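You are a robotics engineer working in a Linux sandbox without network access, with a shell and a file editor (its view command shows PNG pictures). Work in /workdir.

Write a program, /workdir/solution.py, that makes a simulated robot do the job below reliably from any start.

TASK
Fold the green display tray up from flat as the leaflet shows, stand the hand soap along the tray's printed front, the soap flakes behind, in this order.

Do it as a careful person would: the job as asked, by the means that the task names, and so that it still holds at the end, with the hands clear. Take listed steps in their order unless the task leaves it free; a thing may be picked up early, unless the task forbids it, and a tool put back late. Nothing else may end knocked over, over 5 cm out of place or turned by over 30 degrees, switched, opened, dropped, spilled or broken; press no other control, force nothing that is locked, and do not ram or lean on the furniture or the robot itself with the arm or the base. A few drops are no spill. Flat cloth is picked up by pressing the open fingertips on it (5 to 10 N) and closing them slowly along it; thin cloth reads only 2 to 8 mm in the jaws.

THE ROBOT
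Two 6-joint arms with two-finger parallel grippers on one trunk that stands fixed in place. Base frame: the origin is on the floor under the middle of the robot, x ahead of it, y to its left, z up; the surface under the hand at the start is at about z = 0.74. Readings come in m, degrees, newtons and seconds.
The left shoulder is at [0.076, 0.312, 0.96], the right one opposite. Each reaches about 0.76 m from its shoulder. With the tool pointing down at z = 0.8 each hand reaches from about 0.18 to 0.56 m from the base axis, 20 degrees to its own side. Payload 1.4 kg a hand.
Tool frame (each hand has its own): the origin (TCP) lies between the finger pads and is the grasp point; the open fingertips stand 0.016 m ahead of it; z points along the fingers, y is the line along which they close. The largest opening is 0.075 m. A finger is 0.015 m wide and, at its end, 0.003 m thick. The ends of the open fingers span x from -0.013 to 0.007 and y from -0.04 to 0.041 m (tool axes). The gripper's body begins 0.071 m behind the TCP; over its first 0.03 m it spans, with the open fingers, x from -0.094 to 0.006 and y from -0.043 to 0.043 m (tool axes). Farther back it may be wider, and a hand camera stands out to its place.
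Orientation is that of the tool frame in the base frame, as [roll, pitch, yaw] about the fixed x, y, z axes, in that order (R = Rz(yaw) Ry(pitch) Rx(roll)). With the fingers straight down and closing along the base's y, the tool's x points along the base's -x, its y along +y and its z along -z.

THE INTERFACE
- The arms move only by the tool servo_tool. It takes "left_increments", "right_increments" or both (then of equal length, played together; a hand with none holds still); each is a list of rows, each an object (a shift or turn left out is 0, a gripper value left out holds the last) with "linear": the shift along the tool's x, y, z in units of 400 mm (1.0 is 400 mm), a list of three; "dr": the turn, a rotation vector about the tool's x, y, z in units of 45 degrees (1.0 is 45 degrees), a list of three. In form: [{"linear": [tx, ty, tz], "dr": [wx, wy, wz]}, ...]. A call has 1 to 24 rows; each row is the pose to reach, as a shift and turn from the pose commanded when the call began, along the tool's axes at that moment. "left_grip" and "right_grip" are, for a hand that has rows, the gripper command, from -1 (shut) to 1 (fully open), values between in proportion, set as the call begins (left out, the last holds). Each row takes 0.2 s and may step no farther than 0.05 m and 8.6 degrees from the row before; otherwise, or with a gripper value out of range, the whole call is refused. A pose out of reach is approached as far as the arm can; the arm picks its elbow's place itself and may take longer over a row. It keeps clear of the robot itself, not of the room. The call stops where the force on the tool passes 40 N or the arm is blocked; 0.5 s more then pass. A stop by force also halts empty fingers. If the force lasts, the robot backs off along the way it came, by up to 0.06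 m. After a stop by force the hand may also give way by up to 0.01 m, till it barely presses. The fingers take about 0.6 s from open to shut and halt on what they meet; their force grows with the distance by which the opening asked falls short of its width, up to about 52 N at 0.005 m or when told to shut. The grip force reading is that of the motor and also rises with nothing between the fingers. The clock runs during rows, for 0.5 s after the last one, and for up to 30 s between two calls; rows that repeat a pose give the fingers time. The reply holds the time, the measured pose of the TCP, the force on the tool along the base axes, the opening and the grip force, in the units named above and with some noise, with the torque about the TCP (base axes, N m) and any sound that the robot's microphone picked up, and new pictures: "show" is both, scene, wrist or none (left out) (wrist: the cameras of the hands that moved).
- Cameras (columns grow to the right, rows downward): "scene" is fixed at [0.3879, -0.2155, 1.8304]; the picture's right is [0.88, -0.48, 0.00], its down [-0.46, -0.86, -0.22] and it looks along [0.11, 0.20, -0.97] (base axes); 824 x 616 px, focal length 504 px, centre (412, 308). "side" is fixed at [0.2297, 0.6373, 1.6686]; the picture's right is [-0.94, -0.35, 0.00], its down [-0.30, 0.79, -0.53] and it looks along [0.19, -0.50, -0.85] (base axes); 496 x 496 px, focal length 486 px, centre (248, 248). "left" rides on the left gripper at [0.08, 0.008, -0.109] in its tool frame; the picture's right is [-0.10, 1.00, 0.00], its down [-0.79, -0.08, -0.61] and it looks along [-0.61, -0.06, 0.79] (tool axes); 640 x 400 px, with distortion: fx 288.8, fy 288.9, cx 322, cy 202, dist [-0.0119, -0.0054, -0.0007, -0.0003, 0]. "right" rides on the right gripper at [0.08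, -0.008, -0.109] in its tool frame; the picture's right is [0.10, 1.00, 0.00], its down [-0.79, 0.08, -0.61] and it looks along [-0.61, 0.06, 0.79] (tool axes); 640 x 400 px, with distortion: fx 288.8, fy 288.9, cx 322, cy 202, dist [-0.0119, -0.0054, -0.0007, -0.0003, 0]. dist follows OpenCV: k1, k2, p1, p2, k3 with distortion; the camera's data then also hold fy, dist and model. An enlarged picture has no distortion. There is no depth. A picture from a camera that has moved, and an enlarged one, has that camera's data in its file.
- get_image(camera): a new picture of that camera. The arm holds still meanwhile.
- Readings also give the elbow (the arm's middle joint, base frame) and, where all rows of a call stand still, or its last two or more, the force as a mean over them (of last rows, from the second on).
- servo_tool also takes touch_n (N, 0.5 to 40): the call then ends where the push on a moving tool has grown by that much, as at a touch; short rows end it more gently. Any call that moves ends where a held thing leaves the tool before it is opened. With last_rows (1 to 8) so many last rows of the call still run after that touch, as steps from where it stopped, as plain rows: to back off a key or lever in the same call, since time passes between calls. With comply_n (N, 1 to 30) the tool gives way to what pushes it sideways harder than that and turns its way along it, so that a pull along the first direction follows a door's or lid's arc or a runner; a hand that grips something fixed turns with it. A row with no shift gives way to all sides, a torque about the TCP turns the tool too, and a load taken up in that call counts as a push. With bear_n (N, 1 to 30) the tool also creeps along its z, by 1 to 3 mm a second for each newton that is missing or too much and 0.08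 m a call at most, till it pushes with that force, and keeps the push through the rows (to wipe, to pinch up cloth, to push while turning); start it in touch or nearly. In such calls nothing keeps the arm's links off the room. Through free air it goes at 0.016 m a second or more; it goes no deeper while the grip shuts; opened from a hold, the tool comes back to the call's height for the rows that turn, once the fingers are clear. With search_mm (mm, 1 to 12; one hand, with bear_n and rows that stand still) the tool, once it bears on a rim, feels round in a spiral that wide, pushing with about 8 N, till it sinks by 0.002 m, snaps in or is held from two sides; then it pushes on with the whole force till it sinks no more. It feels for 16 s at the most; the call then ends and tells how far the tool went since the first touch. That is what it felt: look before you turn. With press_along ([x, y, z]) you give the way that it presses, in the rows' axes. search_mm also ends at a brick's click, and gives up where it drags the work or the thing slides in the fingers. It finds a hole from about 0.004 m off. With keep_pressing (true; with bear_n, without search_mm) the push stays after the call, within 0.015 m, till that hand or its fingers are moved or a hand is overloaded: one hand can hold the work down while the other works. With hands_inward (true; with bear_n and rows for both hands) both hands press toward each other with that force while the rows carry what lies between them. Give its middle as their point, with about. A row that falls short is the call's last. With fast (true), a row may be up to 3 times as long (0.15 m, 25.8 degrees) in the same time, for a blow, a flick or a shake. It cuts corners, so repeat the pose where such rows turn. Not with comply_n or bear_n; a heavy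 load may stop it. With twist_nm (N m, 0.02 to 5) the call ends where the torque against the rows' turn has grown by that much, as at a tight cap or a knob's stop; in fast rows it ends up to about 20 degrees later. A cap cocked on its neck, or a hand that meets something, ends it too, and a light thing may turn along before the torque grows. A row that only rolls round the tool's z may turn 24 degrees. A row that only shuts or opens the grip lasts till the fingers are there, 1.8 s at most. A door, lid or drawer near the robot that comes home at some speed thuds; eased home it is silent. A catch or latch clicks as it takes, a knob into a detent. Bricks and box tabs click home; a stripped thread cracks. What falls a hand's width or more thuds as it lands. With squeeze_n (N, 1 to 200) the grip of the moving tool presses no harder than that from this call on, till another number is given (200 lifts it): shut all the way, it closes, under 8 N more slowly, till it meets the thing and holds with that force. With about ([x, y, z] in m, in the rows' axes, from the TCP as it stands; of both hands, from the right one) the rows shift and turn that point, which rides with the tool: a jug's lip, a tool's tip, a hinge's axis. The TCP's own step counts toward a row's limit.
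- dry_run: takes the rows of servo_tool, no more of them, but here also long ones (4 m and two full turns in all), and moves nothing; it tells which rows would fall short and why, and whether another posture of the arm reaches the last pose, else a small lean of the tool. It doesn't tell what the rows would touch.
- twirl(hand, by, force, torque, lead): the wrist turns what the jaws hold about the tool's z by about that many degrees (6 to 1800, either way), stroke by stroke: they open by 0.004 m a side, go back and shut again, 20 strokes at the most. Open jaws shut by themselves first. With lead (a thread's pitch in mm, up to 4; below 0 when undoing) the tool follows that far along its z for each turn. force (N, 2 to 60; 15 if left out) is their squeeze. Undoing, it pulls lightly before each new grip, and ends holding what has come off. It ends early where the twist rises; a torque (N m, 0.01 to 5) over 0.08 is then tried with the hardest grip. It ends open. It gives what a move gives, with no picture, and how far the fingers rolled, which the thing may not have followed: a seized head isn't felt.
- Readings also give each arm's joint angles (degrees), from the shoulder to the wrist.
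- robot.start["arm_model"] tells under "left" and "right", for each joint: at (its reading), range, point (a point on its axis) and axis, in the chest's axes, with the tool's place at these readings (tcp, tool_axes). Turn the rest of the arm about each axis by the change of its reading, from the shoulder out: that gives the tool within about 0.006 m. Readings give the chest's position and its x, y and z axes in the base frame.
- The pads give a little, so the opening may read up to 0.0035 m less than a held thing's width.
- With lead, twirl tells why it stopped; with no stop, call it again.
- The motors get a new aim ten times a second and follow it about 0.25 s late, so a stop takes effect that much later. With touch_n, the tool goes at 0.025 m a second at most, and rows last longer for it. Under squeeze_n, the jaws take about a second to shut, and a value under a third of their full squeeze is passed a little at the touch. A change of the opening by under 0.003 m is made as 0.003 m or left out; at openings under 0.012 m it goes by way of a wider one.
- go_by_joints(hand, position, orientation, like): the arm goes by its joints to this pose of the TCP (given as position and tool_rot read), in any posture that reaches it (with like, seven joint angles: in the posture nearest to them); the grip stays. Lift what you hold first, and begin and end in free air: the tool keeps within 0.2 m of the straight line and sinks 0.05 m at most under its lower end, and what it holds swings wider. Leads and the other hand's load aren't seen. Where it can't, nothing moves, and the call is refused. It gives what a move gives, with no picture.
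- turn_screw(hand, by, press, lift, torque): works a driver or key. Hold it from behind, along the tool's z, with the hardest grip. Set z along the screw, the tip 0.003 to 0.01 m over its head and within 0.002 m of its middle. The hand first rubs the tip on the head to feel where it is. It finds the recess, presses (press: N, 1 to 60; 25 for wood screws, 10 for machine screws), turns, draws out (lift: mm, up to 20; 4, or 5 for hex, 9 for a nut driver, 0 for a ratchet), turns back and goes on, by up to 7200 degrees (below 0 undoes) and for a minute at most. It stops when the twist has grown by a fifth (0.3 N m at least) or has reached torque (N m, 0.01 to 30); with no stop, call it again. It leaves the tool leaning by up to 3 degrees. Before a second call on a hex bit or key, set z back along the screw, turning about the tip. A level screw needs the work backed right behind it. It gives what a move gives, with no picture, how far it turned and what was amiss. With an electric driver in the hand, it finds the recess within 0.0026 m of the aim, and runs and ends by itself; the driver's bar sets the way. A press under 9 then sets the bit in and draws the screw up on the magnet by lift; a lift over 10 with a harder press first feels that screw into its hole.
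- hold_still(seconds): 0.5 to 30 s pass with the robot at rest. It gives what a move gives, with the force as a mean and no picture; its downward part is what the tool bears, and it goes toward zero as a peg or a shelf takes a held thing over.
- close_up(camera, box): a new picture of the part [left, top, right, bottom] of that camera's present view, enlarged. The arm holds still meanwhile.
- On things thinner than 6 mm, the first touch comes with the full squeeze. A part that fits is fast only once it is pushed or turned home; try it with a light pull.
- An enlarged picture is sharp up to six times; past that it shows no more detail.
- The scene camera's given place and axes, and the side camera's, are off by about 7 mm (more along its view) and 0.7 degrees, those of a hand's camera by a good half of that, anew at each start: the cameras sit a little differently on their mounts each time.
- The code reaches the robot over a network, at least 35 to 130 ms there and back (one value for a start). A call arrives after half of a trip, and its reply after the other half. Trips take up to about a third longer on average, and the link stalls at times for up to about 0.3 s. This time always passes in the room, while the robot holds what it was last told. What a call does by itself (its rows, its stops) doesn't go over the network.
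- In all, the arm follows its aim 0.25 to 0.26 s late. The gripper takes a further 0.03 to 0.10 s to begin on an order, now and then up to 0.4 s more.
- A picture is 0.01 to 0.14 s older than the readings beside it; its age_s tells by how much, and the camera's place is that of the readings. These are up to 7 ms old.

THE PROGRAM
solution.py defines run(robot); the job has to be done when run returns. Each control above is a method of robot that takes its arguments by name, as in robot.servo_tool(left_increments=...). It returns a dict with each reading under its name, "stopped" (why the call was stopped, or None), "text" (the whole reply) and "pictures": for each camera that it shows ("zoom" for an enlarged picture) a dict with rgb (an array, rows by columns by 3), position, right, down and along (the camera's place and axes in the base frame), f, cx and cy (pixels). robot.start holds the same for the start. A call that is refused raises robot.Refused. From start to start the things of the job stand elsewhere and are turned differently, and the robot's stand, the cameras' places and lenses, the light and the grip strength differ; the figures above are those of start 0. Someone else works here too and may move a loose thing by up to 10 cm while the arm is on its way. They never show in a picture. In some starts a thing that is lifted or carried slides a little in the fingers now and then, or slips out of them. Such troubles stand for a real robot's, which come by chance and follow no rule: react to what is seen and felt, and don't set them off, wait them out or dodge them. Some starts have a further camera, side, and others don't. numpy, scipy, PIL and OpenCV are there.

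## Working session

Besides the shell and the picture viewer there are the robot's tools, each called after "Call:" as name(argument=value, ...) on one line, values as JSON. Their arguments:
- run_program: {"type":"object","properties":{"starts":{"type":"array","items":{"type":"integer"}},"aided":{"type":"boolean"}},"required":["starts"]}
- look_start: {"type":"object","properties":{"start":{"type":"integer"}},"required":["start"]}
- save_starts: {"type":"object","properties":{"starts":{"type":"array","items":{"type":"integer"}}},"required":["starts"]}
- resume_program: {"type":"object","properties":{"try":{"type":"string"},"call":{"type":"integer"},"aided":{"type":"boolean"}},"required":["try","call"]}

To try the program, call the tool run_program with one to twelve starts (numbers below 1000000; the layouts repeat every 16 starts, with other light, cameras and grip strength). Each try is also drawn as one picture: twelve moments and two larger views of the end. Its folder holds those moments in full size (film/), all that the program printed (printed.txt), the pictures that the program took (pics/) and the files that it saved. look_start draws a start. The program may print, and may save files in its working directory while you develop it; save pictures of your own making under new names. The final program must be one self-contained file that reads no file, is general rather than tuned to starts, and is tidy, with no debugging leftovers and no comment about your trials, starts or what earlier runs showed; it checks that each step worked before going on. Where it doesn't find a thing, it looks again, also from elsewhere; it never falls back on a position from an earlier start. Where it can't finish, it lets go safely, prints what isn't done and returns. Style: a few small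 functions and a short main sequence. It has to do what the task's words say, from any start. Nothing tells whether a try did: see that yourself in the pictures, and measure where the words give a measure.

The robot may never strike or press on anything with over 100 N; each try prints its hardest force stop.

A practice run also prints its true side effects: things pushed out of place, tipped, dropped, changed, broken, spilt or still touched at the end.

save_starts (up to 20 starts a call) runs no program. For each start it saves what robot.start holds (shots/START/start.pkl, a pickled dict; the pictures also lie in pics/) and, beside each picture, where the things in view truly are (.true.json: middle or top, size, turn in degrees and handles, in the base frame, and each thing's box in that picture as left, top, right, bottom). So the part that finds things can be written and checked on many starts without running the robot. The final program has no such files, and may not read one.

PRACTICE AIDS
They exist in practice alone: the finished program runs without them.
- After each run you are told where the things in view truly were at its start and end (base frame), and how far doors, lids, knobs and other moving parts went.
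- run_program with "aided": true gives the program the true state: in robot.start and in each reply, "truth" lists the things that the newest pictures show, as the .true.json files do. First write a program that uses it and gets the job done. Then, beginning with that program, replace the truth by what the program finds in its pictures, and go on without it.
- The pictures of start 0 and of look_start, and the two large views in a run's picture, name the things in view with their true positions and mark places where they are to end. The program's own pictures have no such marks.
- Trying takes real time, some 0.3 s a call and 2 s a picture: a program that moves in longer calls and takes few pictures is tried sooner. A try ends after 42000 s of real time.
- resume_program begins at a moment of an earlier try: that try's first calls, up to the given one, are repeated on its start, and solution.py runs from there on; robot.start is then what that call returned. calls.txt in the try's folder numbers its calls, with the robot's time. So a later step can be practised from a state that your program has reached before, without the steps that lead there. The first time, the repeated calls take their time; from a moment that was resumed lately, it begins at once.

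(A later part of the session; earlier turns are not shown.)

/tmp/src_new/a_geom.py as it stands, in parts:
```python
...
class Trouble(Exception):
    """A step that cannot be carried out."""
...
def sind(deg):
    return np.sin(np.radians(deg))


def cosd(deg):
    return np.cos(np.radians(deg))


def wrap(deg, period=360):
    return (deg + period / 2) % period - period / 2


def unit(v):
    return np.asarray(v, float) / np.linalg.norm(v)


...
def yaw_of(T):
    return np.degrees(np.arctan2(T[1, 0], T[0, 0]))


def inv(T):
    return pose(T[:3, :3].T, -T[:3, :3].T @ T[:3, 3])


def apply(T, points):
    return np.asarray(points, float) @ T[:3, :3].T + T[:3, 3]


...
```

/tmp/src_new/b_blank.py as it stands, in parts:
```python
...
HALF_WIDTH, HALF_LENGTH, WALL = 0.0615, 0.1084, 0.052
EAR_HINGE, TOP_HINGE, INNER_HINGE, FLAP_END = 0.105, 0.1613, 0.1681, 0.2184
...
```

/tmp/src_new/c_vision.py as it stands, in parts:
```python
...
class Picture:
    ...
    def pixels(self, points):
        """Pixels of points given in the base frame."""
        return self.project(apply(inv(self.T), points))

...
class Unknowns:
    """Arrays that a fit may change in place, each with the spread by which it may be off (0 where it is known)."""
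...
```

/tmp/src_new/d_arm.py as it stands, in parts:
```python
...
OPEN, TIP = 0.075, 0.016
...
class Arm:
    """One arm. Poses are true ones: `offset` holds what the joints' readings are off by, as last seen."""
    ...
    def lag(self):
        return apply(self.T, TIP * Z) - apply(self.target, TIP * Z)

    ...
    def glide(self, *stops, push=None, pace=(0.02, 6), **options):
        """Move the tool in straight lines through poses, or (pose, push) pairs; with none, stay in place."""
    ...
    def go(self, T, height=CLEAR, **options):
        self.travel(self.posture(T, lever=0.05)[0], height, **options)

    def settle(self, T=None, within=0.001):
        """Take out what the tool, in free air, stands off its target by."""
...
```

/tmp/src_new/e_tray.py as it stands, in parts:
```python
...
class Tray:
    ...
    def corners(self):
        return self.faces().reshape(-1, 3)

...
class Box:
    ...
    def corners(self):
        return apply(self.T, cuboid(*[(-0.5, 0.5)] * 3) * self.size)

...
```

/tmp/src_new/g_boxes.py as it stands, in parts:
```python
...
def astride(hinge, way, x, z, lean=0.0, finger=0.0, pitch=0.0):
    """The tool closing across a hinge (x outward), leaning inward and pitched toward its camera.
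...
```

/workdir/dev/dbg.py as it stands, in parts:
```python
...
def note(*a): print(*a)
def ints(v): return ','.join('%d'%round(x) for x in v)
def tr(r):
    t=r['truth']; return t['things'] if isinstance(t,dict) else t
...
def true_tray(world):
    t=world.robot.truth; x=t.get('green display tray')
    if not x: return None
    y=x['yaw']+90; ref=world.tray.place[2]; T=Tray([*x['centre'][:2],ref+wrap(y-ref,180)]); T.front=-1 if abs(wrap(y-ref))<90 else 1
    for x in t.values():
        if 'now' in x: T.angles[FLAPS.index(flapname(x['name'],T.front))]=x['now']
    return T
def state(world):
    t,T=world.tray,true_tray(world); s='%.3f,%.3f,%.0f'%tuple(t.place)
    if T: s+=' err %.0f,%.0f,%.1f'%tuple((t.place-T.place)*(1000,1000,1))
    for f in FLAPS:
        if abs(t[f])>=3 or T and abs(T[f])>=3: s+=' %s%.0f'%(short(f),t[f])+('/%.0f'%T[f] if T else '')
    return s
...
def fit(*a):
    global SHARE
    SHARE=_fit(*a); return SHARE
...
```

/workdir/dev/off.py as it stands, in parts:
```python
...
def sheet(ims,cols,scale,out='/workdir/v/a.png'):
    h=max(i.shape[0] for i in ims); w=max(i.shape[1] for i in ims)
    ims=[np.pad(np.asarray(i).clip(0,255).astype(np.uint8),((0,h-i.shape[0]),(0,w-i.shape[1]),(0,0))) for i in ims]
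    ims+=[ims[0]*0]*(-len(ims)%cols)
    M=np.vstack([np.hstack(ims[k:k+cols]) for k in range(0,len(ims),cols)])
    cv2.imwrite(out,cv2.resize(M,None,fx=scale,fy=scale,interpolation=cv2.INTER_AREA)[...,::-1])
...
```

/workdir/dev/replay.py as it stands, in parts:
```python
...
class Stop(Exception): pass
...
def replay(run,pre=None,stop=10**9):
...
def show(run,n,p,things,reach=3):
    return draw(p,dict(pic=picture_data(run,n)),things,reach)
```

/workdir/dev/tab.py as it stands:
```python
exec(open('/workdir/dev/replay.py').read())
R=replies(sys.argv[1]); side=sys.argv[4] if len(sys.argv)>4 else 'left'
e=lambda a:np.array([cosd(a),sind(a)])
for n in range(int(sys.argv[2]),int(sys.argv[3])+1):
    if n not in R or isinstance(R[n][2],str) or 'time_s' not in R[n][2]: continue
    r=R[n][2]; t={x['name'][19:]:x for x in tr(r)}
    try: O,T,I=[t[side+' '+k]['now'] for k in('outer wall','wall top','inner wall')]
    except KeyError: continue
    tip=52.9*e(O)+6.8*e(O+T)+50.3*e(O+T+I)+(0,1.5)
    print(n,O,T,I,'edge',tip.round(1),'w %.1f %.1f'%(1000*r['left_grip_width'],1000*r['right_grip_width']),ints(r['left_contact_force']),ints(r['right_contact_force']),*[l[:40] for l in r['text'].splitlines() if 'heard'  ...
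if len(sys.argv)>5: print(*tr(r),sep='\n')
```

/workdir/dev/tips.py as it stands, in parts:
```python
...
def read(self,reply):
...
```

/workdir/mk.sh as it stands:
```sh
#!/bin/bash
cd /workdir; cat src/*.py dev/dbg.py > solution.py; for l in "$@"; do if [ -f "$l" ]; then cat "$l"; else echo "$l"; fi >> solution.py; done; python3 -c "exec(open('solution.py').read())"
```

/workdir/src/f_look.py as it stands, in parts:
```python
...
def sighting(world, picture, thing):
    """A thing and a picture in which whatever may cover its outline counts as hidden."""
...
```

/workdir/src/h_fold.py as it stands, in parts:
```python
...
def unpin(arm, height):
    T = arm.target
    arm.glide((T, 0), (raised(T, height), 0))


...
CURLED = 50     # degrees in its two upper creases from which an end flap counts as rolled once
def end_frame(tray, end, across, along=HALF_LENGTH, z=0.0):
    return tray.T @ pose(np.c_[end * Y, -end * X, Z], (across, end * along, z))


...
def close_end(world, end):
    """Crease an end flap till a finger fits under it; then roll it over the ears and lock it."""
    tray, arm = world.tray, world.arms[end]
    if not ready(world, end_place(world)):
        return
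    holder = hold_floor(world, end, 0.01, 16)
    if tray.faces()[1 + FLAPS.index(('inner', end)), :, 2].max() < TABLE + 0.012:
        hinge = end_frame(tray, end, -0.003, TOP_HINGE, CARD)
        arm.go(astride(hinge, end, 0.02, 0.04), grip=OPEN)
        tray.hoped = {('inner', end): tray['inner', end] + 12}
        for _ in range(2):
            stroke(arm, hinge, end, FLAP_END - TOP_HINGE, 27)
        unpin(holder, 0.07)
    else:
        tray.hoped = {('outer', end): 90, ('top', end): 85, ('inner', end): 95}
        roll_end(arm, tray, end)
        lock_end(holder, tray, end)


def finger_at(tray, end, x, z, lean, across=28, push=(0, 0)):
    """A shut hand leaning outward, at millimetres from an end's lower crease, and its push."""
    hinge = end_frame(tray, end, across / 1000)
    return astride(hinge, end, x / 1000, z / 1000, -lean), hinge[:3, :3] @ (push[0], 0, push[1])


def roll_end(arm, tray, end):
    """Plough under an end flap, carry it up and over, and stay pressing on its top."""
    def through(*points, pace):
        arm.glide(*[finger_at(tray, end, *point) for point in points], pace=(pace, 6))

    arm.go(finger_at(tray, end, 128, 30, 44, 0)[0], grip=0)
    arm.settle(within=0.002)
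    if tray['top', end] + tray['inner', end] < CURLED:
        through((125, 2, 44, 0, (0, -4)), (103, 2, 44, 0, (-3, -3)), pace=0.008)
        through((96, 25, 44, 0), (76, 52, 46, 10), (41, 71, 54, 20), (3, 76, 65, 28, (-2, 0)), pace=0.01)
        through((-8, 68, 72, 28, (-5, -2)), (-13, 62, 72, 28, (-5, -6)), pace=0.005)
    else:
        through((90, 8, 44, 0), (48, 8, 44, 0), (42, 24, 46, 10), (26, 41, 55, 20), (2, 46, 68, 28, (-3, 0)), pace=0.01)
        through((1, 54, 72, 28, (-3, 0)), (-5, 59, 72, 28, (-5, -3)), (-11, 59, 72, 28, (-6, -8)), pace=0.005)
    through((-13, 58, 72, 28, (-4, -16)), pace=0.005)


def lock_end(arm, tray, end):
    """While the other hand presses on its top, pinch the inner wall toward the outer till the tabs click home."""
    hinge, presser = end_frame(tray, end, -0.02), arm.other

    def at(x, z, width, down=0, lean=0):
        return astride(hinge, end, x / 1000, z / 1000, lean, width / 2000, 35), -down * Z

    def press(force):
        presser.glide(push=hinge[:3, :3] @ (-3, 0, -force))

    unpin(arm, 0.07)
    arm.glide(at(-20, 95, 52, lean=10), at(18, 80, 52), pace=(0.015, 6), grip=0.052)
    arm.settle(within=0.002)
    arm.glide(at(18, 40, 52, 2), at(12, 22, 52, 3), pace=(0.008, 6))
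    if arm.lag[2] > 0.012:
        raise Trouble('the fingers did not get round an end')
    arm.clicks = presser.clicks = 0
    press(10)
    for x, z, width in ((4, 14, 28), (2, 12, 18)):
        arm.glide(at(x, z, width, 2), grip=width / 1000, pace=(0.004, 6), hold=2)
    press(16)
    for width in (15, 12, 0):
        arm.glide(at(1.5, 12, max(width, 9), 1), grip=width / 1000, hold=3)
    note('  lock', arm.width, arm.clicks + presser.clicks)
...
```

View /workdir/v/a.png

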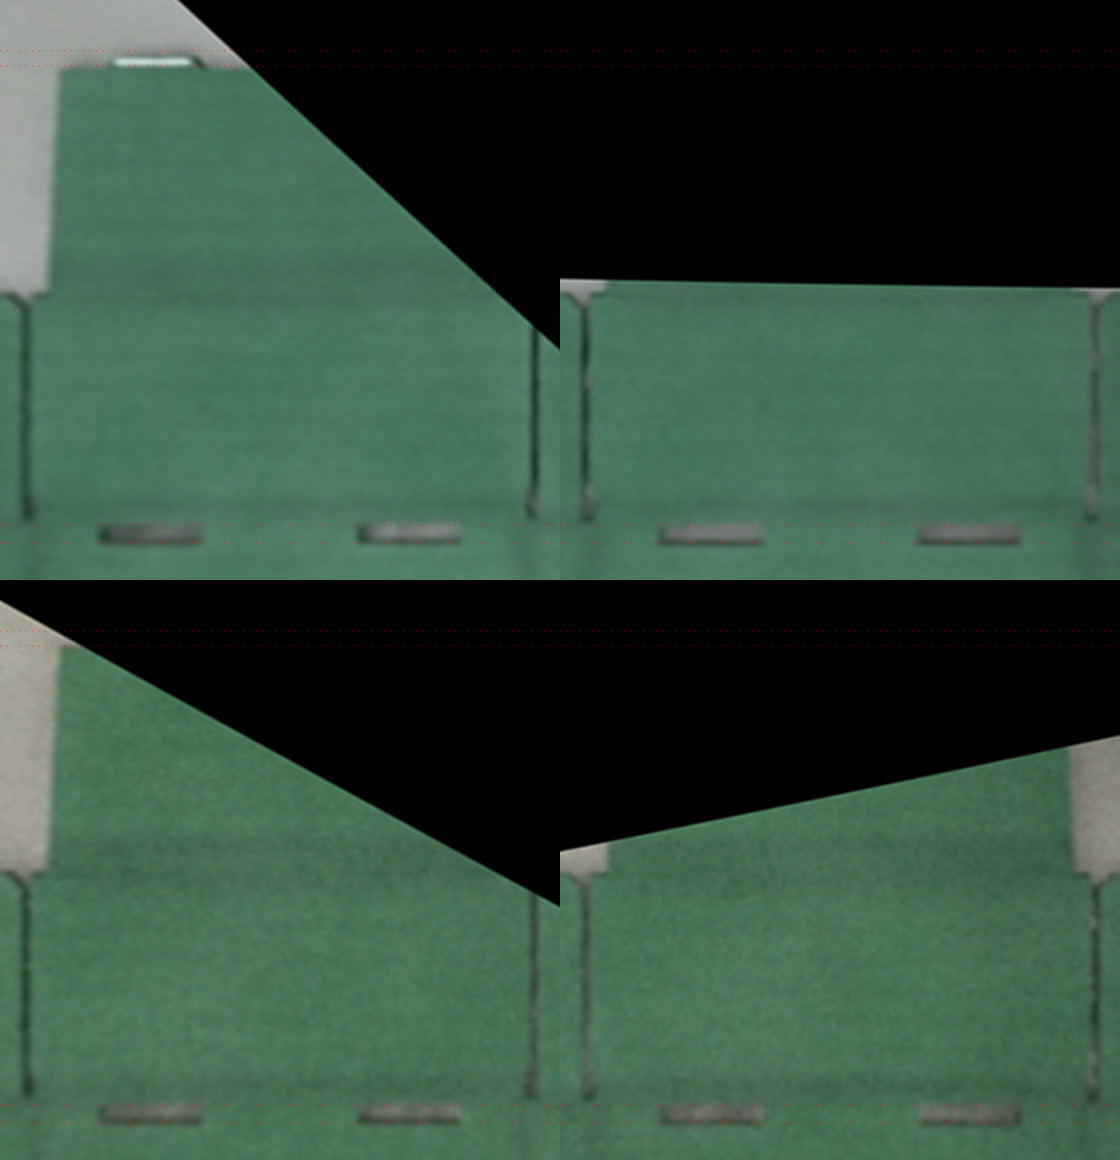

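```bash
cd /workdir && python3 - <<'E'
s=open('src/h_fold.py').read()
a=s.index('def roll_end'); 
new='''def roll_end(arm, tray, end):
    """Plough under an end flap, carry it up and over, and stay pressing on its top."""
    def through(*points, pace):
        arm.glide(*[finger_at(tray, end, *point) for point in points], pace=(pace, 6))

    arm.go(finger_at(tray, end, 128, 30, 44, 0)[0], grip=0)
    arm.settle(within=0.002)
    through((125, 2, 44, 0, (0, -4)), (103, 2, 44, 0, (-3, -3)), pace=0.008)
    through((96, 25, 44, 0), (76, 52, 46, 10), (41, 71, 54, 20), (3, 76, 65, 28, (-2, 0)), pace=0.01)
    through((-8, 68, 72, 28, (-5, -2)), (-13, 62, 72, 28, (-5, -6)), (-13, 54, 72, 28, (-4, -16)), pace=0.005)


def wipe_end(arm, tray, end):
    """Press on a flap that has sprung back curled, wipe it upright, and stay pressing on its top."""
    def on_flap(outer, lean, off=0, force=0):
        turns = np.cumsum([outer, tray['top', end], tray['inner', end]])
        along = np.c_[cosd(turns), sind(turns)]
        normal = along[2, ::-1] * (1, -1)
        x, z = 1000 * np.r_[np.diff([HALF_LENGTH, TOP_HINGE, INNER_HINGE]), 0.015] @ along + off * normal
        return finger_at(tray, end, x, z, lean, 28, force * (0.5 * unit([-z, x]) - normal))

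    arm.go(on_flap(tray['outer', end], 55, 30)[0], grip=0)
    arm.settle(within=0.002)
    arm.glide(on_flap(tray['outer', end], 55, 4), pace=(0.008, 6))
    arc = zip(np.linspace(tray['outer', end], 88, 5), np.linspace(55, 72, 5), np.linspace(4, 8, 5))
    arm.glide(*[on_flap(outer, lean, 3, force) for outer, lean, force in arc], pace=(0.005, 6))
    arm.glide(finger_at(tray, end, -20, 54, 72, 28, (-4, -16)), pace=(0.005, 6))


def lock_end(arm, tray, end):
    """While the other hand presses on its top, pinch the inner wall toward the outer till the tabs click home."""
    hinge, presser = end_frame(tray, end, -0.02), arm.other

    def at(x, z, width, lean=0):
        return astride(hinge, end, x / 1000, z / 1000, lean, width / 2000, 35)

    def press(force):
        presser.glide(push=hinge[:3, :3] @ (-3, 0, -force), hold=2)

    unpin(arm, 0.07)
    arm.glide(at(-20, 95, 52, lean=10), at(18, 80, 52), pace=(0.015, 6), grip=0.052)
    arm.settle(within=0.002)
    press(10)
    arm.glide(at(18, 40, 52), at(16, 20, 52), pace=(0.008, 6))
    if arm.lag[2] > 0.015:
        raise Trouble('the fingers did not get round an end')
    arm.clicks = presser.clicks = 0
    for x, z, width in ((10, 14, 36), (6, 12, 24)):
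        arm.glide(at(x, z, width), grip=width / 1000, pace=(0.004, 6), hold=2)
    for force in (16, 20, 24):
        arm.glide(at(1.5, 12, 9), grip=0, squeeze_n=25, hold=5)
        press(force)
        arm.glide(grip=0, squeeze_n=4, hold=5)
        note('  lock', arm.width, arm.clicks + presser.clicks)
        if arm.clicks + presser.clicks:
            break
        arm.glide(grip=0.016, squeeze_n=200, hold=3)
    presser.glide(finger_at(tray, end, -13, 62, 72), finger_at(tray, end, 10, 80, 65), finger_at(tray, end, 70, 110, 45))
    arm.glide(at(20, 16, 75), grip=OPEN, squeeze_n=200, hold=2)
    arm.glide(at(20, 80, 75))
'''
s=s[:a]+new
s=s.replace("        roll_end(arm, tray, end)\n","        (roll_end if tray['top', end] + tray['inner', end] < CURLED else wipe_end)(arm, tray, end)\n")
open('src/h_fold.py','w').write(s)
E
./mk.sh "RESUME='064_start9/pre395'" "TRIES=3"
```

```text
(no output)
```

Call:
resume_program(try="064_start9", call=395, aided=true)

```text
start 9: the program ran to its end; ended at 1677 s after 375 calls; force stops 0; side effects: none; picture: runs/066_start9/film.png
truly, at the start (base frame, m): green display tray middle [0.363, 0.035, 0.741], turned -83.0 degrees; hand soap box middle [0.301, 0.449, 0.78], turned 45.0 degrees; hand soap box middle [0.436, 0.372, 0.78], turned 161.0 degrees; hand soap box middle [0.543, 0.295, 0.78], turned -22.0 degrees; soap flakes box middle [0.421, -0.271, 0.802], turned 110.0 degrees; soap flakes box middle [0.526, -0.168, 0.802], turned -174.0 degrees; green display tray right inner wall middle [0.386, -0.158, 0.741], turned to 0.0 degrees (shut 90.0, open 0.0); green display tray left inner wall middle [0.341, 0.227, 0.741], turned to 0.0 degrees (shut 90.0, open 0.0); green display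 tray right wall top middle [0.383, -0.129, 0.741], turned to 0.0 degrees (shut 90.0, open 0.0); green display tray right front ear middle [0.293, -0.107, 0.741], turned to 0.0 degrees (shut 90.0, open 0.0); green display tray left wall top middle [0.344, 0.198, 0.741], turned to 0.0 degrees (shut 90.0, open 0.0); green display tray right outer wall middle [0.379, -0.1, 0.741], turned to 0.0 degrees (shut 90.0, open 0.0); green display tray left outer wall middle [0.348, 0.169, 0.741], turned to 0.0 degrees (shut 90.0, open 0.0)
truly, at the end (base frame, m): green display tray middle [0.379, 0.01, 0.741], turned -89.0 degrees; hand soap box middle [0.35, 0.007, 0.783], turned -87.0 degrees; hand soap box middle [0.351, -0.055, 0.783], turned 93.0 degrees; hand soap box middle [0.345, 0.077, 0.783], turned -88.0 degrees; soap flakes box middle [0.45, -0.243, 0.802], turned 8.0 degrees; soap flakes box middle [0.27, -0.52, 0.802], turned 132.0 degrees; green display tray left wall top middle [0.376, 0.115, 0.794], turned to 91.9 degrees (shut 90.0, open 0.0); green display tray right wall top middle [0.381, -0.095, 0.795], turned to 80.4 degrees (shut 90.0, open 0.0); green display tray left front ear middle [0.342, 0.114, 0.767], turned to 89.5 degrees (shut 90.0, open 0.0); green display tray left outer wall middle [0.376, 0.119, 0.768], turned to 89.5 degrees (shut 90.0, open 0.0); green display tray left inner wall middle [0.376, 0.112, 0.768], turned to 87.3 degrees (shut 90.0, open 0.0); green display tray right front ear middle [0.347, -0.096, 0.767], turned to 89.5 degrees (shut 90.0, open 0.0); green display tray right outer wall middle [0.381, -0.098, 0.768], turned to 89.5 degrees (shut 90.0, open 0.0); green display tray left back ear middle [0.411, 0.116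, 0.767], turned to 89.5 degrees (shut 90.0, open 0.0); green display tray right inner wall middle [0.381, -0.091, 0.769], turned to 98.7 degrees (shut 90.0, open 0.0); green display tray right back ear middle [0.416, -0.094, 0.767], turned to 89.5 degrees (shut 90.0, open 0.0)
truly, parts that move: green display tray right inner wall turns from 90 (shut) to 0 (open) degrees: 0 at the start, -0.1 to 100.9 on the way, 98.7 at the end; green display tray left inner wall turns from 90 (shut) to 0 (open) degrees: 0 at the start, 0 to 110.4 on the way, 87.3 at the end; green display tray right wall top turns from 90 (shut) to 0 (open) degrees: 0 at the start, -0.2 to 98.1 on the way, 80.4 at the end; green display tray right front ear turns from 90 (shut) to 0 (open) degrees: 0 at the start, 0 to 89.5 on the way, 89.5 at the end; green display tray left wall top turns from 90 (shut) to 0 (open) degrees: 0 at the start, 0 to 92 on the way, 91.9 at the end; green display tray right outer wall turns from 90 (shut) to 0 (open) degrees: 0 at the start, -0.2 to 89.6 on the way, 89.5 at the end; green display tray left outer wall turns from 90 (shut) to 0 (open) degrees: 0 at the start, 0 to 90 on the way, 89.5 at the end; green display tray front wall turns from 90 (shut) to 0 (open) degrees: 81.9 at the start, 81.7 to 89.3 on the way, 89.3 at the end
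l 0.91 tip 0,0,0 T 0,0,0 s 0,0,0,0,0,0
  lag [ 0.3 -0.2  1.4]
  lag [-0.   1.2 -0.4]
  lag [0.7 0.1 0.9]
  pk 602 l 0.66 tip 0,1,0 T -2,-1,0 s 2,-6,0,0,0,-4
  tracked [0.76]
[602] 480s 0.381,0.006,1 err 2,-4,-0.1 W+88/88 W-88/88 E++87/90 E-+86/90 O+91/89 T+85/92 I+95/87 E+-92/90 E--87/90 O-91/90 T-85/79 I-95/100 s[ 1.8 -2.3  0.  -0.4] s[  0.3 -14.2   0.   -6.5]
== stand soap box 3 in the tray
  pk 613 l 0.99 tip 0,-2,1 s -3,-3,0,0,0,2
  grip 90 0 0 0.0518
  pk 621 l 0.89 tip 0,1,0 T 0,-1,0 s -3,0,0,0,0,0
  pk 627 l 0.84 tip 0,1,0 T 0,0,0 s -4,0,-2,0,-9,0
  lag [ 1.2 -1.8 -0.6]
  lag [-0.6  0.3 -0.5]
  lag [-1.1  0.2 -0.5]
  pk 639 l 0.66 tip 1,-1,-1 T -1,0,0 s 0,0,0,0,0,-1
  tracked [0.71]
[639] 544s 0.380,0.006,1 err 1,-4,0.0 W+87/88 W-88/88 E++87/90 E-+85/90 O+90/89 T+85/92 I+95/87 E+-92/90 E--87/90 O-91/90 T-85/80 I-95/99 s[ 1.9 -5.   0.  -1.6] s[ 1.4 -2.2  0.  -0.2] s[ 0.8 -8.1  0.  -5.4]
== stand flakes box 1 in the tray
  pk 650 r 1.00 tip 2,0,1 f -1,1,0,0,0,-1
  grip 90 30 0 0.055
  pk 659 r 1.00 tip 0,0,0 T 0,0,0 f -2,0,1,0,-1,0
  pk 665 r 1.00 tip 0,0,0 T 0,0,0 f 3,0,-2,0,4,1
  lag [-1.7  1.7 20.8]
Trouble: a box caught on the way into the tray
  pk 668 r 0.90 tip 0,0,0 f 3,0,-1,0,3,0
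  tracked [0.71]
[675] 612s 0.379,0.004,1 err 0,-6,-0.1 W+88/88 W-88/88 E++87/90 E-+85/90 O+91/89 T+85/92 I+95/87 E+-92/90 E--87/90 O-91/90 T-85/80 I-95/99 s[ 1.2 -6.7  0.  -1.8] s[ 0.4 -3.9  0.  -0.4] s[ 0.  -9.8  0.  -6.5]
== stand flakes box 1 in the tray
  pk 685 r 1.00 tip 3,1,2 f 4,-2,0,0,0,-1
  grip 90 30 0 0.055
  pk 693 r 1.00 tip 0,0,0 T 0,0,0 f -2,0,-1,0,-1,0
  pk 698 r 0.98 tip 0,0,0 T 0,0,0 f 1,0,-1,0,1,0
  lag [-2.4 -0.7 20.7]
Trouble: a box caught on the way into the tray
  pk 701 r 0.85 tip 0,0,0 f 1,0,0,0,1,0
  tracked [0.69]
[708] 716s 0.380,0.005,1 err 1,-5,0.1 W+89/89 W-88/89 E++87/90 E-+85/90 O+91/90 T+85/92 I+95/87 E+-92/90 E--87/90 O-92/90 T-85/80 I-95/99 s[ 2.  -6.   0.  -1.6] s[ 1.5 -3.2  0.  -0.2] s[-0.  -9.2  0.  -6.4]
== stand flakes box 1 in the tray
  pk 741 r 1.00 tip 3,1,2 f 3,-2,0,0,0,0
  grip 90 30 0 0.055
  pk 749 r 1.00 tip 0,0,0 T 0,0,0 f -2,0,1,0,-1,0
  pk 754 r 1.00 tip 0,0,0 T 0,0,0 f 3,0,-2,0,5,0
  lag [-1.5  2.8 20.4]
Trouble: a box caught on the way into the tray
  pk 757 r 0.79 tip 0,0,0 f 3,0,-2,0,3,0
  tracked [0.71]
[764] 776s 0.380,0.004,1 err 1,-6,-0.0 W+90/89 W-88/89 E++87/90 E-+85/90 O+92/90 T+85/92 I+95/87 E+-92/90 E--87/90 O-92/90 T-85/80 I-95/99 s[ 1.7 -6.5  0.  -1.7] s[ 1.1 -3.7  0.  -0.3] s[-0.4 -9.7  0.  -6.4]
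```

```bash
cd /workdir; head -42 runs/066_start9/printed.txt | cut -c1-200; python3 dev/tab.py 066_start9 415 440 left | cut -c1-200;  python3 dev/tab.py 066_start9 485 525 right | cut -c1-200
```

```text
[395] 15s 0.384,-0.000,1 err 2,-5,-0.4 W+81/82 W-82/82 E++87/88 E-+87/87 I+14/17 E+-94/87 E--87/87
== roll the left end over
  pk 407 r 0.95 tip 2,0,1 T -2,1,0
STOP stopped in row 3 (right hand): the held thing left the tool; the commanded pose is now the measured one
  lock 0.0086 0
  lock 0.0086 0
  lock 0.0086 0
[439] 131s 0.380,0.005,3 err 2,-6,-0.5 W+87/88 W-87/87 E++87/90 E-+87/90 O+91/89 T+85/92 I+95/87 E+-94/87 E--87/87
== roll the right end over
  pk 450 l 0.91 tip 1,0,0 T 0,-1,0
[474] 230s 0.381,0.006,2 err 2,-5,-0.7 W+88/87 W-88/88 E++87/90 E-+86/90 O+91/89 T+85/92 I+95/87 E+-93/87 E--87/87 I-18/18
== roll the right end over
  pk 486 l 0.92 tip 2,0,0 T 0,-1,0
  lock 0.0202 0
  lock 0.0182 0
  lock 0.0179 0
STOP stopped in row 9 (left hand): the held thing left the tool; the commanded pose is now the measured one
[519] 355s 0.380,0.006,1 err 1,-4,0.2 W+87/88 W-88/88 E++87/90 E-+86/90 O+92/89 T+85/92 I+95/87 E+-92/90 E--87/90 O-91/90 T-85/78 I-95/101
== stand soap box 1 in the tray
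  pk 530 l 0.99 tip -1,-2,2 s -1,0,0,0,0,0
  grip -90 0 0 0.0518
  pk 539 l 0.94 tip 1,0,0 T -1,0,0 s -2,0,1,0,0,0
  pk 544 l 0.90 tip 0,1,0 T 0,-1,0 s 0,0,0,0,0,0
  lag [-1.   2.6 -0.1]
  lag [-0.2  1.  -4.1]
  lag [ 0.3 -0.3  1.6]
  pk 560 l 0.64 tip 1,1,0 T -1,-1,0 s 4,4,0,0,0,2
  tracked [0.83]
[560] 420s 0.381,0.006,1 err 2,-4,-0.1 W+87/88 W-88/88 E++87/90 E-+86/90 O+91/89 T+85/92 I+95/87 E+-92/90 E--87/90 O-91/90 T-85/79 I-95/100 s[ 2.2 -2.   0.  -0.4]
== stand soap box 2 in the tray
  pk 571 l 0.96 tip 0,-2,1 s -1,-1,0,0,0,0
  grip 90 0 0 0.0518
  pk 580 l 0.92 tip 1,0,0 T -1,0,0 s -1,1,2,-1,0,0
  pk 585 l 0.91 tip 0,0,0 T 0,0,0 s 0,0,0,0,0,0
  lag [ 0.3 -0.2  1.4]
  lag [-0.   1.2 -0.4]
  lag [0.7 0.1 0.9]
  pk 602 l 0.66 tip 0,1,0 T -2,-1,0 s 2,-6,0,0,0,-4
  tracked [0.76]
[602] 480s 0.381,0.006,1 err 2,-4,-0.1 W+88/88 W-88/88 E++87/90 E-+86/90 O+91/89 T+85/92 I+95/87 E+-92/90 E--87/90 O-91/90 T-85/79 I-95/100 s[ 1.8 -2.3  0.  -0.4] s[  0.3 -14.2   0.   -6.5]
== stand soap box 3 in the tray
  pk 613 l 0.99 tip 0,-2,1 s -3,-3,0,0,0,2
415 85.1 75.2 36.3 edge [-50.1  42.1] w 0.0 0.0 -1,1,16 2,0,19
416 85.0 75.8 35.2 edge [-50.2  42.6] w 0.0 0.0 -1,0,16 0,-2,-3
417 85.0 76.3 33.9 edge [-50.4  43.2] w 0.0 52.2 -1,0,17 -4,-9,0
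418 85.0 76.4 33.7 edge [-50.4  43.3] w 0.0 52.2 -1,0,16 -2,-3,1
419 85.0 76.5 33.4 edge [-50.4  43.4] w 0.0 52.2 -5,-2,11 -2,-2,2
420 87.4 75.5 62.5 edge [-39.4  20.5] w 0.0 52.2 0,-1,10 0,1,4
421 87.9 76.1 72.3 edge [-32.5  14.4] w 0.0 36.8 0,-1,11 -4,-9,3
422 88.4 76.6 83.8 edge [-23.3   9.2] w 0.0 24.0 0,-1,0 -1,0,0
423 88.4 77.1 83.3 edge [-23.3   9.2] w 0.0 24.3 7,-2,5 -1,-1,1
424 88.5 78.0 83.8 edge [-22.2   8.6] w 0.0 24.0 5,-2,5 -4,-8,3
425 90.0 69.7 110.4 edge [-6.3  6.5] w 0.0 8.6 5,-2,5 -2,-7,3
426 90.0 69.7 110.3 edge [-6.4  6.5] w 0.0 8.6 4,-3,12 -2,-6,3
427 90.0 69.7 110.3 edge [-6.4  6.5] w 0.0 8.6 3,-1,12 -3,-6,3
428 89.6 70.5 106.4 edge [-9.1  6.5] w 0.0 15.7 4,-2,13 -2,-4,2
429 89.9 70.6 109.5 edge [-6.3  6.4] w 0.0 8.6 3,-2,13 -4,-8,3
430 89.9 70.6 109.4 edge [-6.4  6.4] w 0.0 8.6 4,-2,17 -3,-8,3
431 89.9 70.7 109.4 edge [-6.3  6.4] w 0.0 8.6 4,-3,17 -3,-8,2
432 89.7 70.2 108.2 edge [-7.8  6.5] w 0.0 15.7 4,-3,17 -2,-4,2
433 89.9 70.7 109.4 edge [-6.3  6.4] w 0.0 8.6 4,-3,17 -2,-5,3
434 89.9 70.7 109.4 edge [-6.3  6.4] w 0.0 8.6 0,-4,20 -3,-4,4
435 89.9 70.8 109.3 edge [-6.3  6.3] w 0.0 8.6 1,-4,21 -2,-4,2
436 89.5 88.1 91.9 edge [-6.8  4.4] w 0.0 15.7 1,-4,20 -2,-5,2 heard: click, click
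437 89.4 92.0 87.2 edge [-7.5  3.9] w 0.0 15.7 0,-2,-3 -2,-4,3
438 89.4 92.0 87.2 edge [-7.5  3.9] w 0.0 74.9 0,-1,-4 3,8,-2
439 89.4 92.0 87.2 edge [-7.5  3.9] w 0.0 74.9 0,-1,-2 -1,1,-4
440 89.4 92.0 87.2 edge [-7.5  3.9] w 0.0 74.9 0,-1,-2 5,1,2
490 -0.0 1.2 18.0 edge [107.2  18.2] w 0.0 0.0 -5,2,21 -1,0,2
491 -0.0 1.2 18.0 edge [107.2  18.2] w 0.0 0.0 -6,2,21 -4,2,2
492 -0.0 1.2 18.0 edge [107.2  18.2] w 0.0 0.0 -6,1,21 -5,2,0
493 -0.0 1.2 18.0 edge [107.2  18.2] w 0.0 0.0 -6,1,21 -5,2,2
494 -0.0 1.7 19.0 edge [106.7  19.5] w 0.0 0.0 -6,2,21 4,-3,-2
495 77.8 8.0 27.8 edge [ -8.5 106.1] w 0.0 0.0 -5,2,22 -1,-1,3
496 84.8 87.0 29.3 edge [-48.9  37. ] w 0.0 0.0 -4,1,22 -3,1,16
497 84.6 90.7 22.9 edge [-49.6  39. ] w 0.0 0.0 0,-1,-3 -5,0,17
498 84.6 90.9 22.7 edge [-49.6  39. ] w 52.5 0.0 -3,9,0 -3,1,16
499 84.6 90.9 22.7 edge [-49.6  39. ] w 52.5 0.0 1,1,-2 -3,2,17
500 84.6 90.8 22.7 edge [-49.6  39.1] w 52.5 0.0 0,1,-2 -5,1,12
501 86.6 82.8 55.9 edge [-38.9  19.8] w 52.5 0.0 -1,1,5 -5,1,11
502 88.6 98.1 52.1 edge [-31.5  10.6] w 36.8 0.0 -3,8,3 -4,2,11
503 88.9 96.5 63.8 edge [-23.6   6.7] w 24.6 0.0 -4,9,5 -4,3,11
504 89.0 83.7 82.0 edge [-19.1   6.7] w 19.8 0.0 0,3,4 -4,0,13
505 89.1 83.5 82.3 edge [-19.    6.7] w 19.8 0.0 0,3,3 -4,2,16
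506 88.7 84.4 81.4 edge [-19.    6.7] w 20.2 0.0 -4,7,2 -4,2,16
507 88.9 80.7 86.9 edge [-17.4   6.7] w 18.2 0.0 1,0,-1 -2,2,16
508 89.0 79.7 88.4 edge [-17.    6.7] w 17.9 0.0 0,0,-1 -3,3,18
509 89.0 79.4 88.7 edge [-17.    6.7] w 17.9 0.0 0,-1,-1 -3,1,22
510 88.8 80.0 88.1 edge [-17.    6.7] w 18.2 0.0 1,-3,0 -3,0,22
511 88.8 80.0 88.2 edge [-16.9   6.7] w 18.2 0.0 1,-2,0 -3,1,21
512 89.0 78.7 90.1 edge [-16.4   6.7] w 17.3 0.0 1,-3,1 -2,0,22
513 89.0 78.6 90.2 edge [-16.3   6.7] w 17.3 0.0 2,-3,1 2,-1,26
514 88.8 78.9 89.9 edge [-16.3   6.7] w 17.9 0.0 1,-4,1 2,-1,26
515 88.8 78.9 89.9 edge [-16.3   6.7] w 17.6 0.0 2,-3,0 2,-1,25
516 89.6 78.2 100.9 edge [-7.4  5.5] w 15.4 0.0 0,1,1 0,-1,0
517 89.6 78.2 100.9 edge [-7.4  5.5] w 15.4 0.0 0,0,-1 1,0,-2
518 89.6 78.4 100.7 edge [-7.4  5.5] w 74.9 0.0 3,-7,-3 2,1,-2
519 89.6 78.4 100.7 edge [-7.4  5.5] w 74.9 0.0 1,-1,-4 3,0,-2
520 89.6 78.4 100.7 edge [-7.4  5.5] w 74.9 0.0 4,-2,3 3,0,-2
521 89.6 78.4 100.7 edge [-7.4  5.5] w 74.9 0.0 3,-2,1 2,0,-3
522 89.6 78.4 100.7 edge [-7.4  5.5] w 74.9 74.9 3,-2,1 5,0,2
```

View /workdir/runs/066_start9/film.png

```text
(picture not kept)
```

```bash
cd /workdir && cat > dev/bx.py <<'E'
# python3 dev/bx.py run pre a b : held box, estimated and true, in the tray frame
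exec(open('/workdir/dev/replay.py').read())
run_,pre,a_,b_=sys.argv[1],*map(int,sys.argv[2:5])
_read=Arm.read
def read(self,reply):
    _read(self,reply)
    n=WORLD.robot.n; w=WORLD
    if a_<=n<=b_:
        T=true_tray(w); t=[x for x in tr(reply) if x['name'].endswith('box')]
        s=''
        for b in w.boxes:
            if b.holder is self or (b.holder is w.tray and b is LAST[0]):
                LAST[0]=b
                P=inv(w.tray.T)@b.T; s+='est '+ints([*P[:3,3]*1000,wrap(yaw_of(P)-90,180)])+' tilt '+ints(np.degrees(P[:2,2]))
                c=min(t,key=lambda x:np.linalg.norm(np.array(x['centre'])-b.T[:3,3])) if t else None
                if c: s+='  true '+ints([*apply(inv(T.T),c['centre'])*1000,wrap(c['yaw']-T.place[2]-90,180)])+' tilt %d'%c['tilt']
        print('   ',n,self.name[0],s,'| w %.1f'%(1000*self.width),'lag',ints(1000*self.lag),'F',ints(self.force),'| tray',ints(T.place*(1000,1000,1)),(reply['stopped'] or '')[:50],*[l[:40] for l in reply['text'].splitlines() if 'heard' in l])
LAST=[None]
Arm.read=read
replay(run_,pre,b_)
E
python3 dev/bx.py 066_start9 519 537 560 | cut -c1-170 | tail -27; python3 dev/bx.py 066_start9 560 582 602 | cut -c1-170 | tail -22; python3 dev/bx.py 066_start9 639 656 667 | cut -c1-170 | tail -14
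```

```text
    538 l est -31,-63,115,0 tilt 0,0  true -26,-67,116,0 tilt 1 | w 51.8 lag -2,0,-3 F -5,7,-3 | tray 379,10,1 
  pk 539 l 0.94 tip 1,0,0 T -1,0,0 s -2,0,1,0,0,0
    540 l est -31,-65,112,0 tilt 1,0  true -31,-64,115,0 tilt 1 | w 51.8 lag -2,-2,-6 F 8,-10,-1 | tray 379,10,1 
    541 l est -30,-64,115,0 tilt 0,0  true -30,-64,118,0 tilt 1 | w 51.8 lag -1,-1,-3 F 7,-10,-1 | tray 379,10,1 
    542 l est -29,-64,118,0 tilt 0,0  true -30,-63,120,1 tilt 1 | w 51.8 lag 0,-1,0 F 6,-11,0 | tray 379,10,1 
    543 l est -28,-61,101,0 tilt 0,0  true -29,-62,104,1 tilt 1 | w 51.8 lag 0,2,-1 F 8,-10,-2 | tray 379,10,1 
  pk 544 l 0.90 tip 0,1,0 T 0,-1,0 s 0,0,0,0,0,0
    545 l est -29,-60,100,0 tilt 0,-1  true -29,-61,103,1 tilt 1 | w 51.8 lag -1,3,0 F -2,4,-2 | tray 379,10,1 
  lag [-1.   2.6 -0.1]
    546 l est -29,-64,100,0 tilt 0,0  true -28,-65,104,1 tilt 1 | w 51.8 lag -1,-1,0 F -8,11,-3 | tray 379,10,1 
    547 l est -28,-64,100,0 tilt 0,0  true -28,-65,104,1 tilt 1 | w 51.8 lag 0,-1,0 F -2,3,-1 | tray 379,10,1 
    548 l est -29,-62,76,0 tilt 0,0  true -28,-63,79,1 tilt 1 | w 51.8 lag 0,1,-4 F 5,-8,-2 | tray 379,10,1 
  lag [-0.2  1.  -4.1]
    549 l est -30,-60,77,0 tilt 0,-1  true -29,-62,79,1 tilt 1 | w 51.8 lag -1,3,-3 F -3,3,-4 | tray 379,10,1 
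    550 l est -29,-62,80,0 tilt 0,0  true -28,-63,83,1 tilt 1 | w 51.8 lag -1,1,0 F -4,4,-5 | tray 379,10,1 
    551 l est -28,-62,80,0 tilt 0,0  true -28,-63,83,1 tilt 1 | w 51.8 lag 0,1,0 F -3,2,-4 | tray 379,10,1 
    552 l est -28,-63,49,0 tilt 0,0  true -27,-64,52,1 tilt 1 | w 51.8 lag 0,0,2 F 0,0,1 | tray 379,10,1 
  lag [ 0.3 -0.3  1.6]
    553 l est -30,-62,44,0 tilt 0,0  true -28,-63,48,1 tilt 1 | w 51.8 lag -1,0,-3 F -2,1,1 | tray 379,10,1 
    554 l est -28,-65,49,0 tilt 0,1  true -27,-65,51,1 tilt 1 | w 51.8 lag 1,-2,2 F 5,-7,-4 | tray 379,10,1 
    555 l est -28,-65,51,0 tilt 0,1  true -27,-65,54,1 tilt 1 | w 51.8 lag 1,-1,4 F 6,-9,-2 | tray 379,10,1 
    556 l est -31,-67,46,0 tilt 0,0  true -28,-66,50,2 tilt 1 | w 51.8 lag 2,0,1 F -5,9,-2 | tray 379,10,1 
    557 l est -32,-66,40,0 tilt 0,0  true -29,-65,43,2 tilt 1 | w 51.8 lag 0,1,0 F -2,3,0 | tray 379,10,1 
    558 l est -32,-66,40,0 tilt 0,0  true -29,-65,43,2 tilt 0 | w 67.8 lag 0,3,-2 F 0,1,1 | tray 379,10,1 
    559 l est -32,-66,40,0 tilt 0,0  true -29,-65,43,2 tilt 0 | w 67.8 lag 1,2,1 F -2,4,-3 | tray 379,10,1 
  pk 560 l 0.64 tip 1,1,0 T -1,-1,0 s 4,4,0,0,0,2
stop 561
  pk 585 l 0.91 tip 0,0,0 T 0,0,0 s 0,0,0,0,0,0
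    586 l est -28,0,101,0 tilt 0,0  true -29,2,104,1 tilt 0 | w 51.8 lag 0,0,1 F 4,-6,-2 | tray 379,10,1 
  lag [ 0.3 -0.2  1.4]
    587 l est -27,1,99,0 tilt 0,0  true -28,2,102,1 tilt 0 | w 51.8 lag 1,1,-1 F 6,-7,-1 | tray 379,10,1 
    588 l est -29,-1,99,0 tilt 0,0  true -28,2,101,1 tilt 0 | w 51.8 lag 0,-1,-1 F 6,-7,-2 | tray 379,10,1 
    589 l est -28,2,99,0 tilt 0,0  true -28,2,101,1 tilt 0 | w 51.8 lag 1,1,-1 F 4,-5,-3 | tray 379,10,1 
    590 l est -29,1,80,0 tilt 0,0  true -28,3,83,1 tilt 0 | w 51.8 lag 0,1,0 F -2,1,1 | tray 379,10,1 
  lag [-0.   1.2 -0.4]
    591 l est -27,-1,79,0 tilt 0,0  true -26,0,83,1 tilt 1 | w 51.8 lag 2,-1,-1 F -5,5,-3 | tray 379,10,1 
    592 l est -28,0,79,0 tilt 0,0  true -28,2,81,1 tilt 0 | w 51.8 lag 0,0,-1 F 6,-7,-3 | tray 379,10,1 
    593 l est -28,1,80,0 tilt 0,0  true -28,2,82,1 tilt 0 | w 51.8 lag 0,1,0 F -1,1,-5 | tray 379,10,1 
    594 l est -28,0,48,0 tilt 0,0  true -27,2,51,1 tilt 1 | w 51.8 lag 1,0,1 F 0,0,1 | tray 379,10,1 
  lag [0.7 0.1 0.9]
    595 l est -27,0,48,0 tilt 0,0  true -27,1,51,1 tilt 1 | w 51.8 lag 1,0,1 F 0,1,1 | tray 379,10,1 
    596 l est -27,0,48,0 tilt 0,0  true -27,1,51,1 tilt 1 | w 51.8 lag 1,0,1 F -1,0,1 | tray 379,10,1 
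    597 l est -29,0,47,0 tilt 0,0  true -27,2,50,1 tilt 1 | w 51.8 lag 0,0,0 F 0,0,1 | tray 379,10,1 
    598 l est -33,2,43,0 tilt 0,0  true -31,7,46,2 tilt 0 | w 51.8 lag 0,2,-2 F 7,-6,-4 | tray 379,10,1 
    599 l est -32,1,41,0 tilt 0,0  true -30,5,44,2 tilt 1 | w 51.8 lag 0,1,1 F 0,0,2 | tray 379,10,1 
    600 l est -32,1,41,0 tilt 0,0  true -29,4,43,2 tilt 0 | w 67.8 lag -1,2,-1 F -2,1,2 | tray 379,10,1 
    601 l est -32,1,41,0 tilt 0,0  true -29,4,43,2 tilt 0 | w 67.8 lag 1,0,2 F 1,1,-2 | tray 379,10,1 
  pk 602 l 0.66 tip 0,1,0 T -2,-1,0 s 2,-6,0,0,0,-4
stop 603
    658 r est 22,50,168,0 tilt 0,0  true 20,48,168,1 tilt 0 | w 55.0 lag -3,3,3 F -9,-7,-7 | tray 379,10,1 
  pk 659 r 1.00 tip 0,0,0 T 0,0,0 f -2,0,1,0,-1,0
    660 r est 23,50,169,1 tilt 0,-1  true 20,49,171,1 tilt 0 | w 55.0 lag -3,2,3 F -11,-7,-8 | tray 379,10,1 
    661 r est 25,48,168,0 tilt 0,0  true 21,47,170,1 tilt 0 | w 55.0 lag -1,1,3 F -2,0,0 | tray 379,10,1 
    662 r est 26,47,167,0 tilt 0,0  true 23,46,169,1 tilt 0 | w 55.0 lag 0,0,1 F -1,-1,-1 | tray 379,10,1 
    663 r est 27,46,163,0 tilt 0,0  true 24,45,165,1 tilt 1 | w 55.0 lag 1,-1,-3 F -3,-3,-2 | tray 379,10,1 
    664 r est 27,52,142,-1 tilt -1,-2  true 24,47,144,0 tilt 4 | w 55.0 lag 1,4,17 F 3,3,6 | tray 379,10,1 
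  pk 665 r 1.00 tip 0,0,0 T 0,0,0 f 3,0,-2,0,4,1
    666 r est 25,50,143,-1 tilt 0,-2  true 22,46,145,0 tilt 2 | w 55.0 lag -2,2,21 F 7,4,5 | tray 379,10,1 
  lag [-1.7  1.7 20.8]
Trouble: a box caught on the way into the tray
    667 r est 65,-258,91,-84 tilt 0,0  true 63,-253,92,-83 tilt 3 | w 55.0 lag 0,-1,3 F 7,0,-3 | tray 379,10,1 
  pk 668 r 1.00 tip 0,0,0 f 0,0,0,0,0,0
stop 668
```

```bash
cd /workdir && cat > dev/sv.py <<'E'
# python3 dev/sv.py run pre : draws the first survey after this pickle
exec(open('/workdir/dev/replay.py').read())
run_,pre=sys.argv[1],int(sys.argv[2]); P=[]
_pic=Arm.picture
def picture(self,data=None):
    p=_pic(self,data); p.n=WORLD.robot.n; return p
Arm.picture=picture
_tt=track_tray
def track_tray(world,pictures):
    ok=_tt(world,pictures); ims=[]
    for p in pictures:
        q=sighting(world,p,world.tray)[0]; fit([(q,world.tray)],Unknowns((q.nudge,np.repeat([0.001,0.2],3))),(5,3))
        im=show(run_,p.n,q,[world.tray]); c=q.pixels(world.tray.corners()); lo=np.maximum(c.min(0)-40,0).astype(int); hi=(c.max(0)+40).astype(int)
        ims.append(im[lo[1]:hi[1],lo[0]:hi[0]])
    print(ok,state(world)); sheet(ims,2,float(sys.argv[3]) if len(sys.argv)>3 else 2.5); raise Stop('drawn')
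replay(run_,pre)
E
python3 dev/sv.py 066_start9 639
```

```text
  tracked [0.71]
True 0.380,0.006,1 err 1,-4,0.0 W+87/88 W-88/88 E++87/90 E-+85/90 O+90/89 T+85/92 I+95/87 E+-92/90 E--87/90 O-91/90 T-85/80 I-95/99
stop drawn
```

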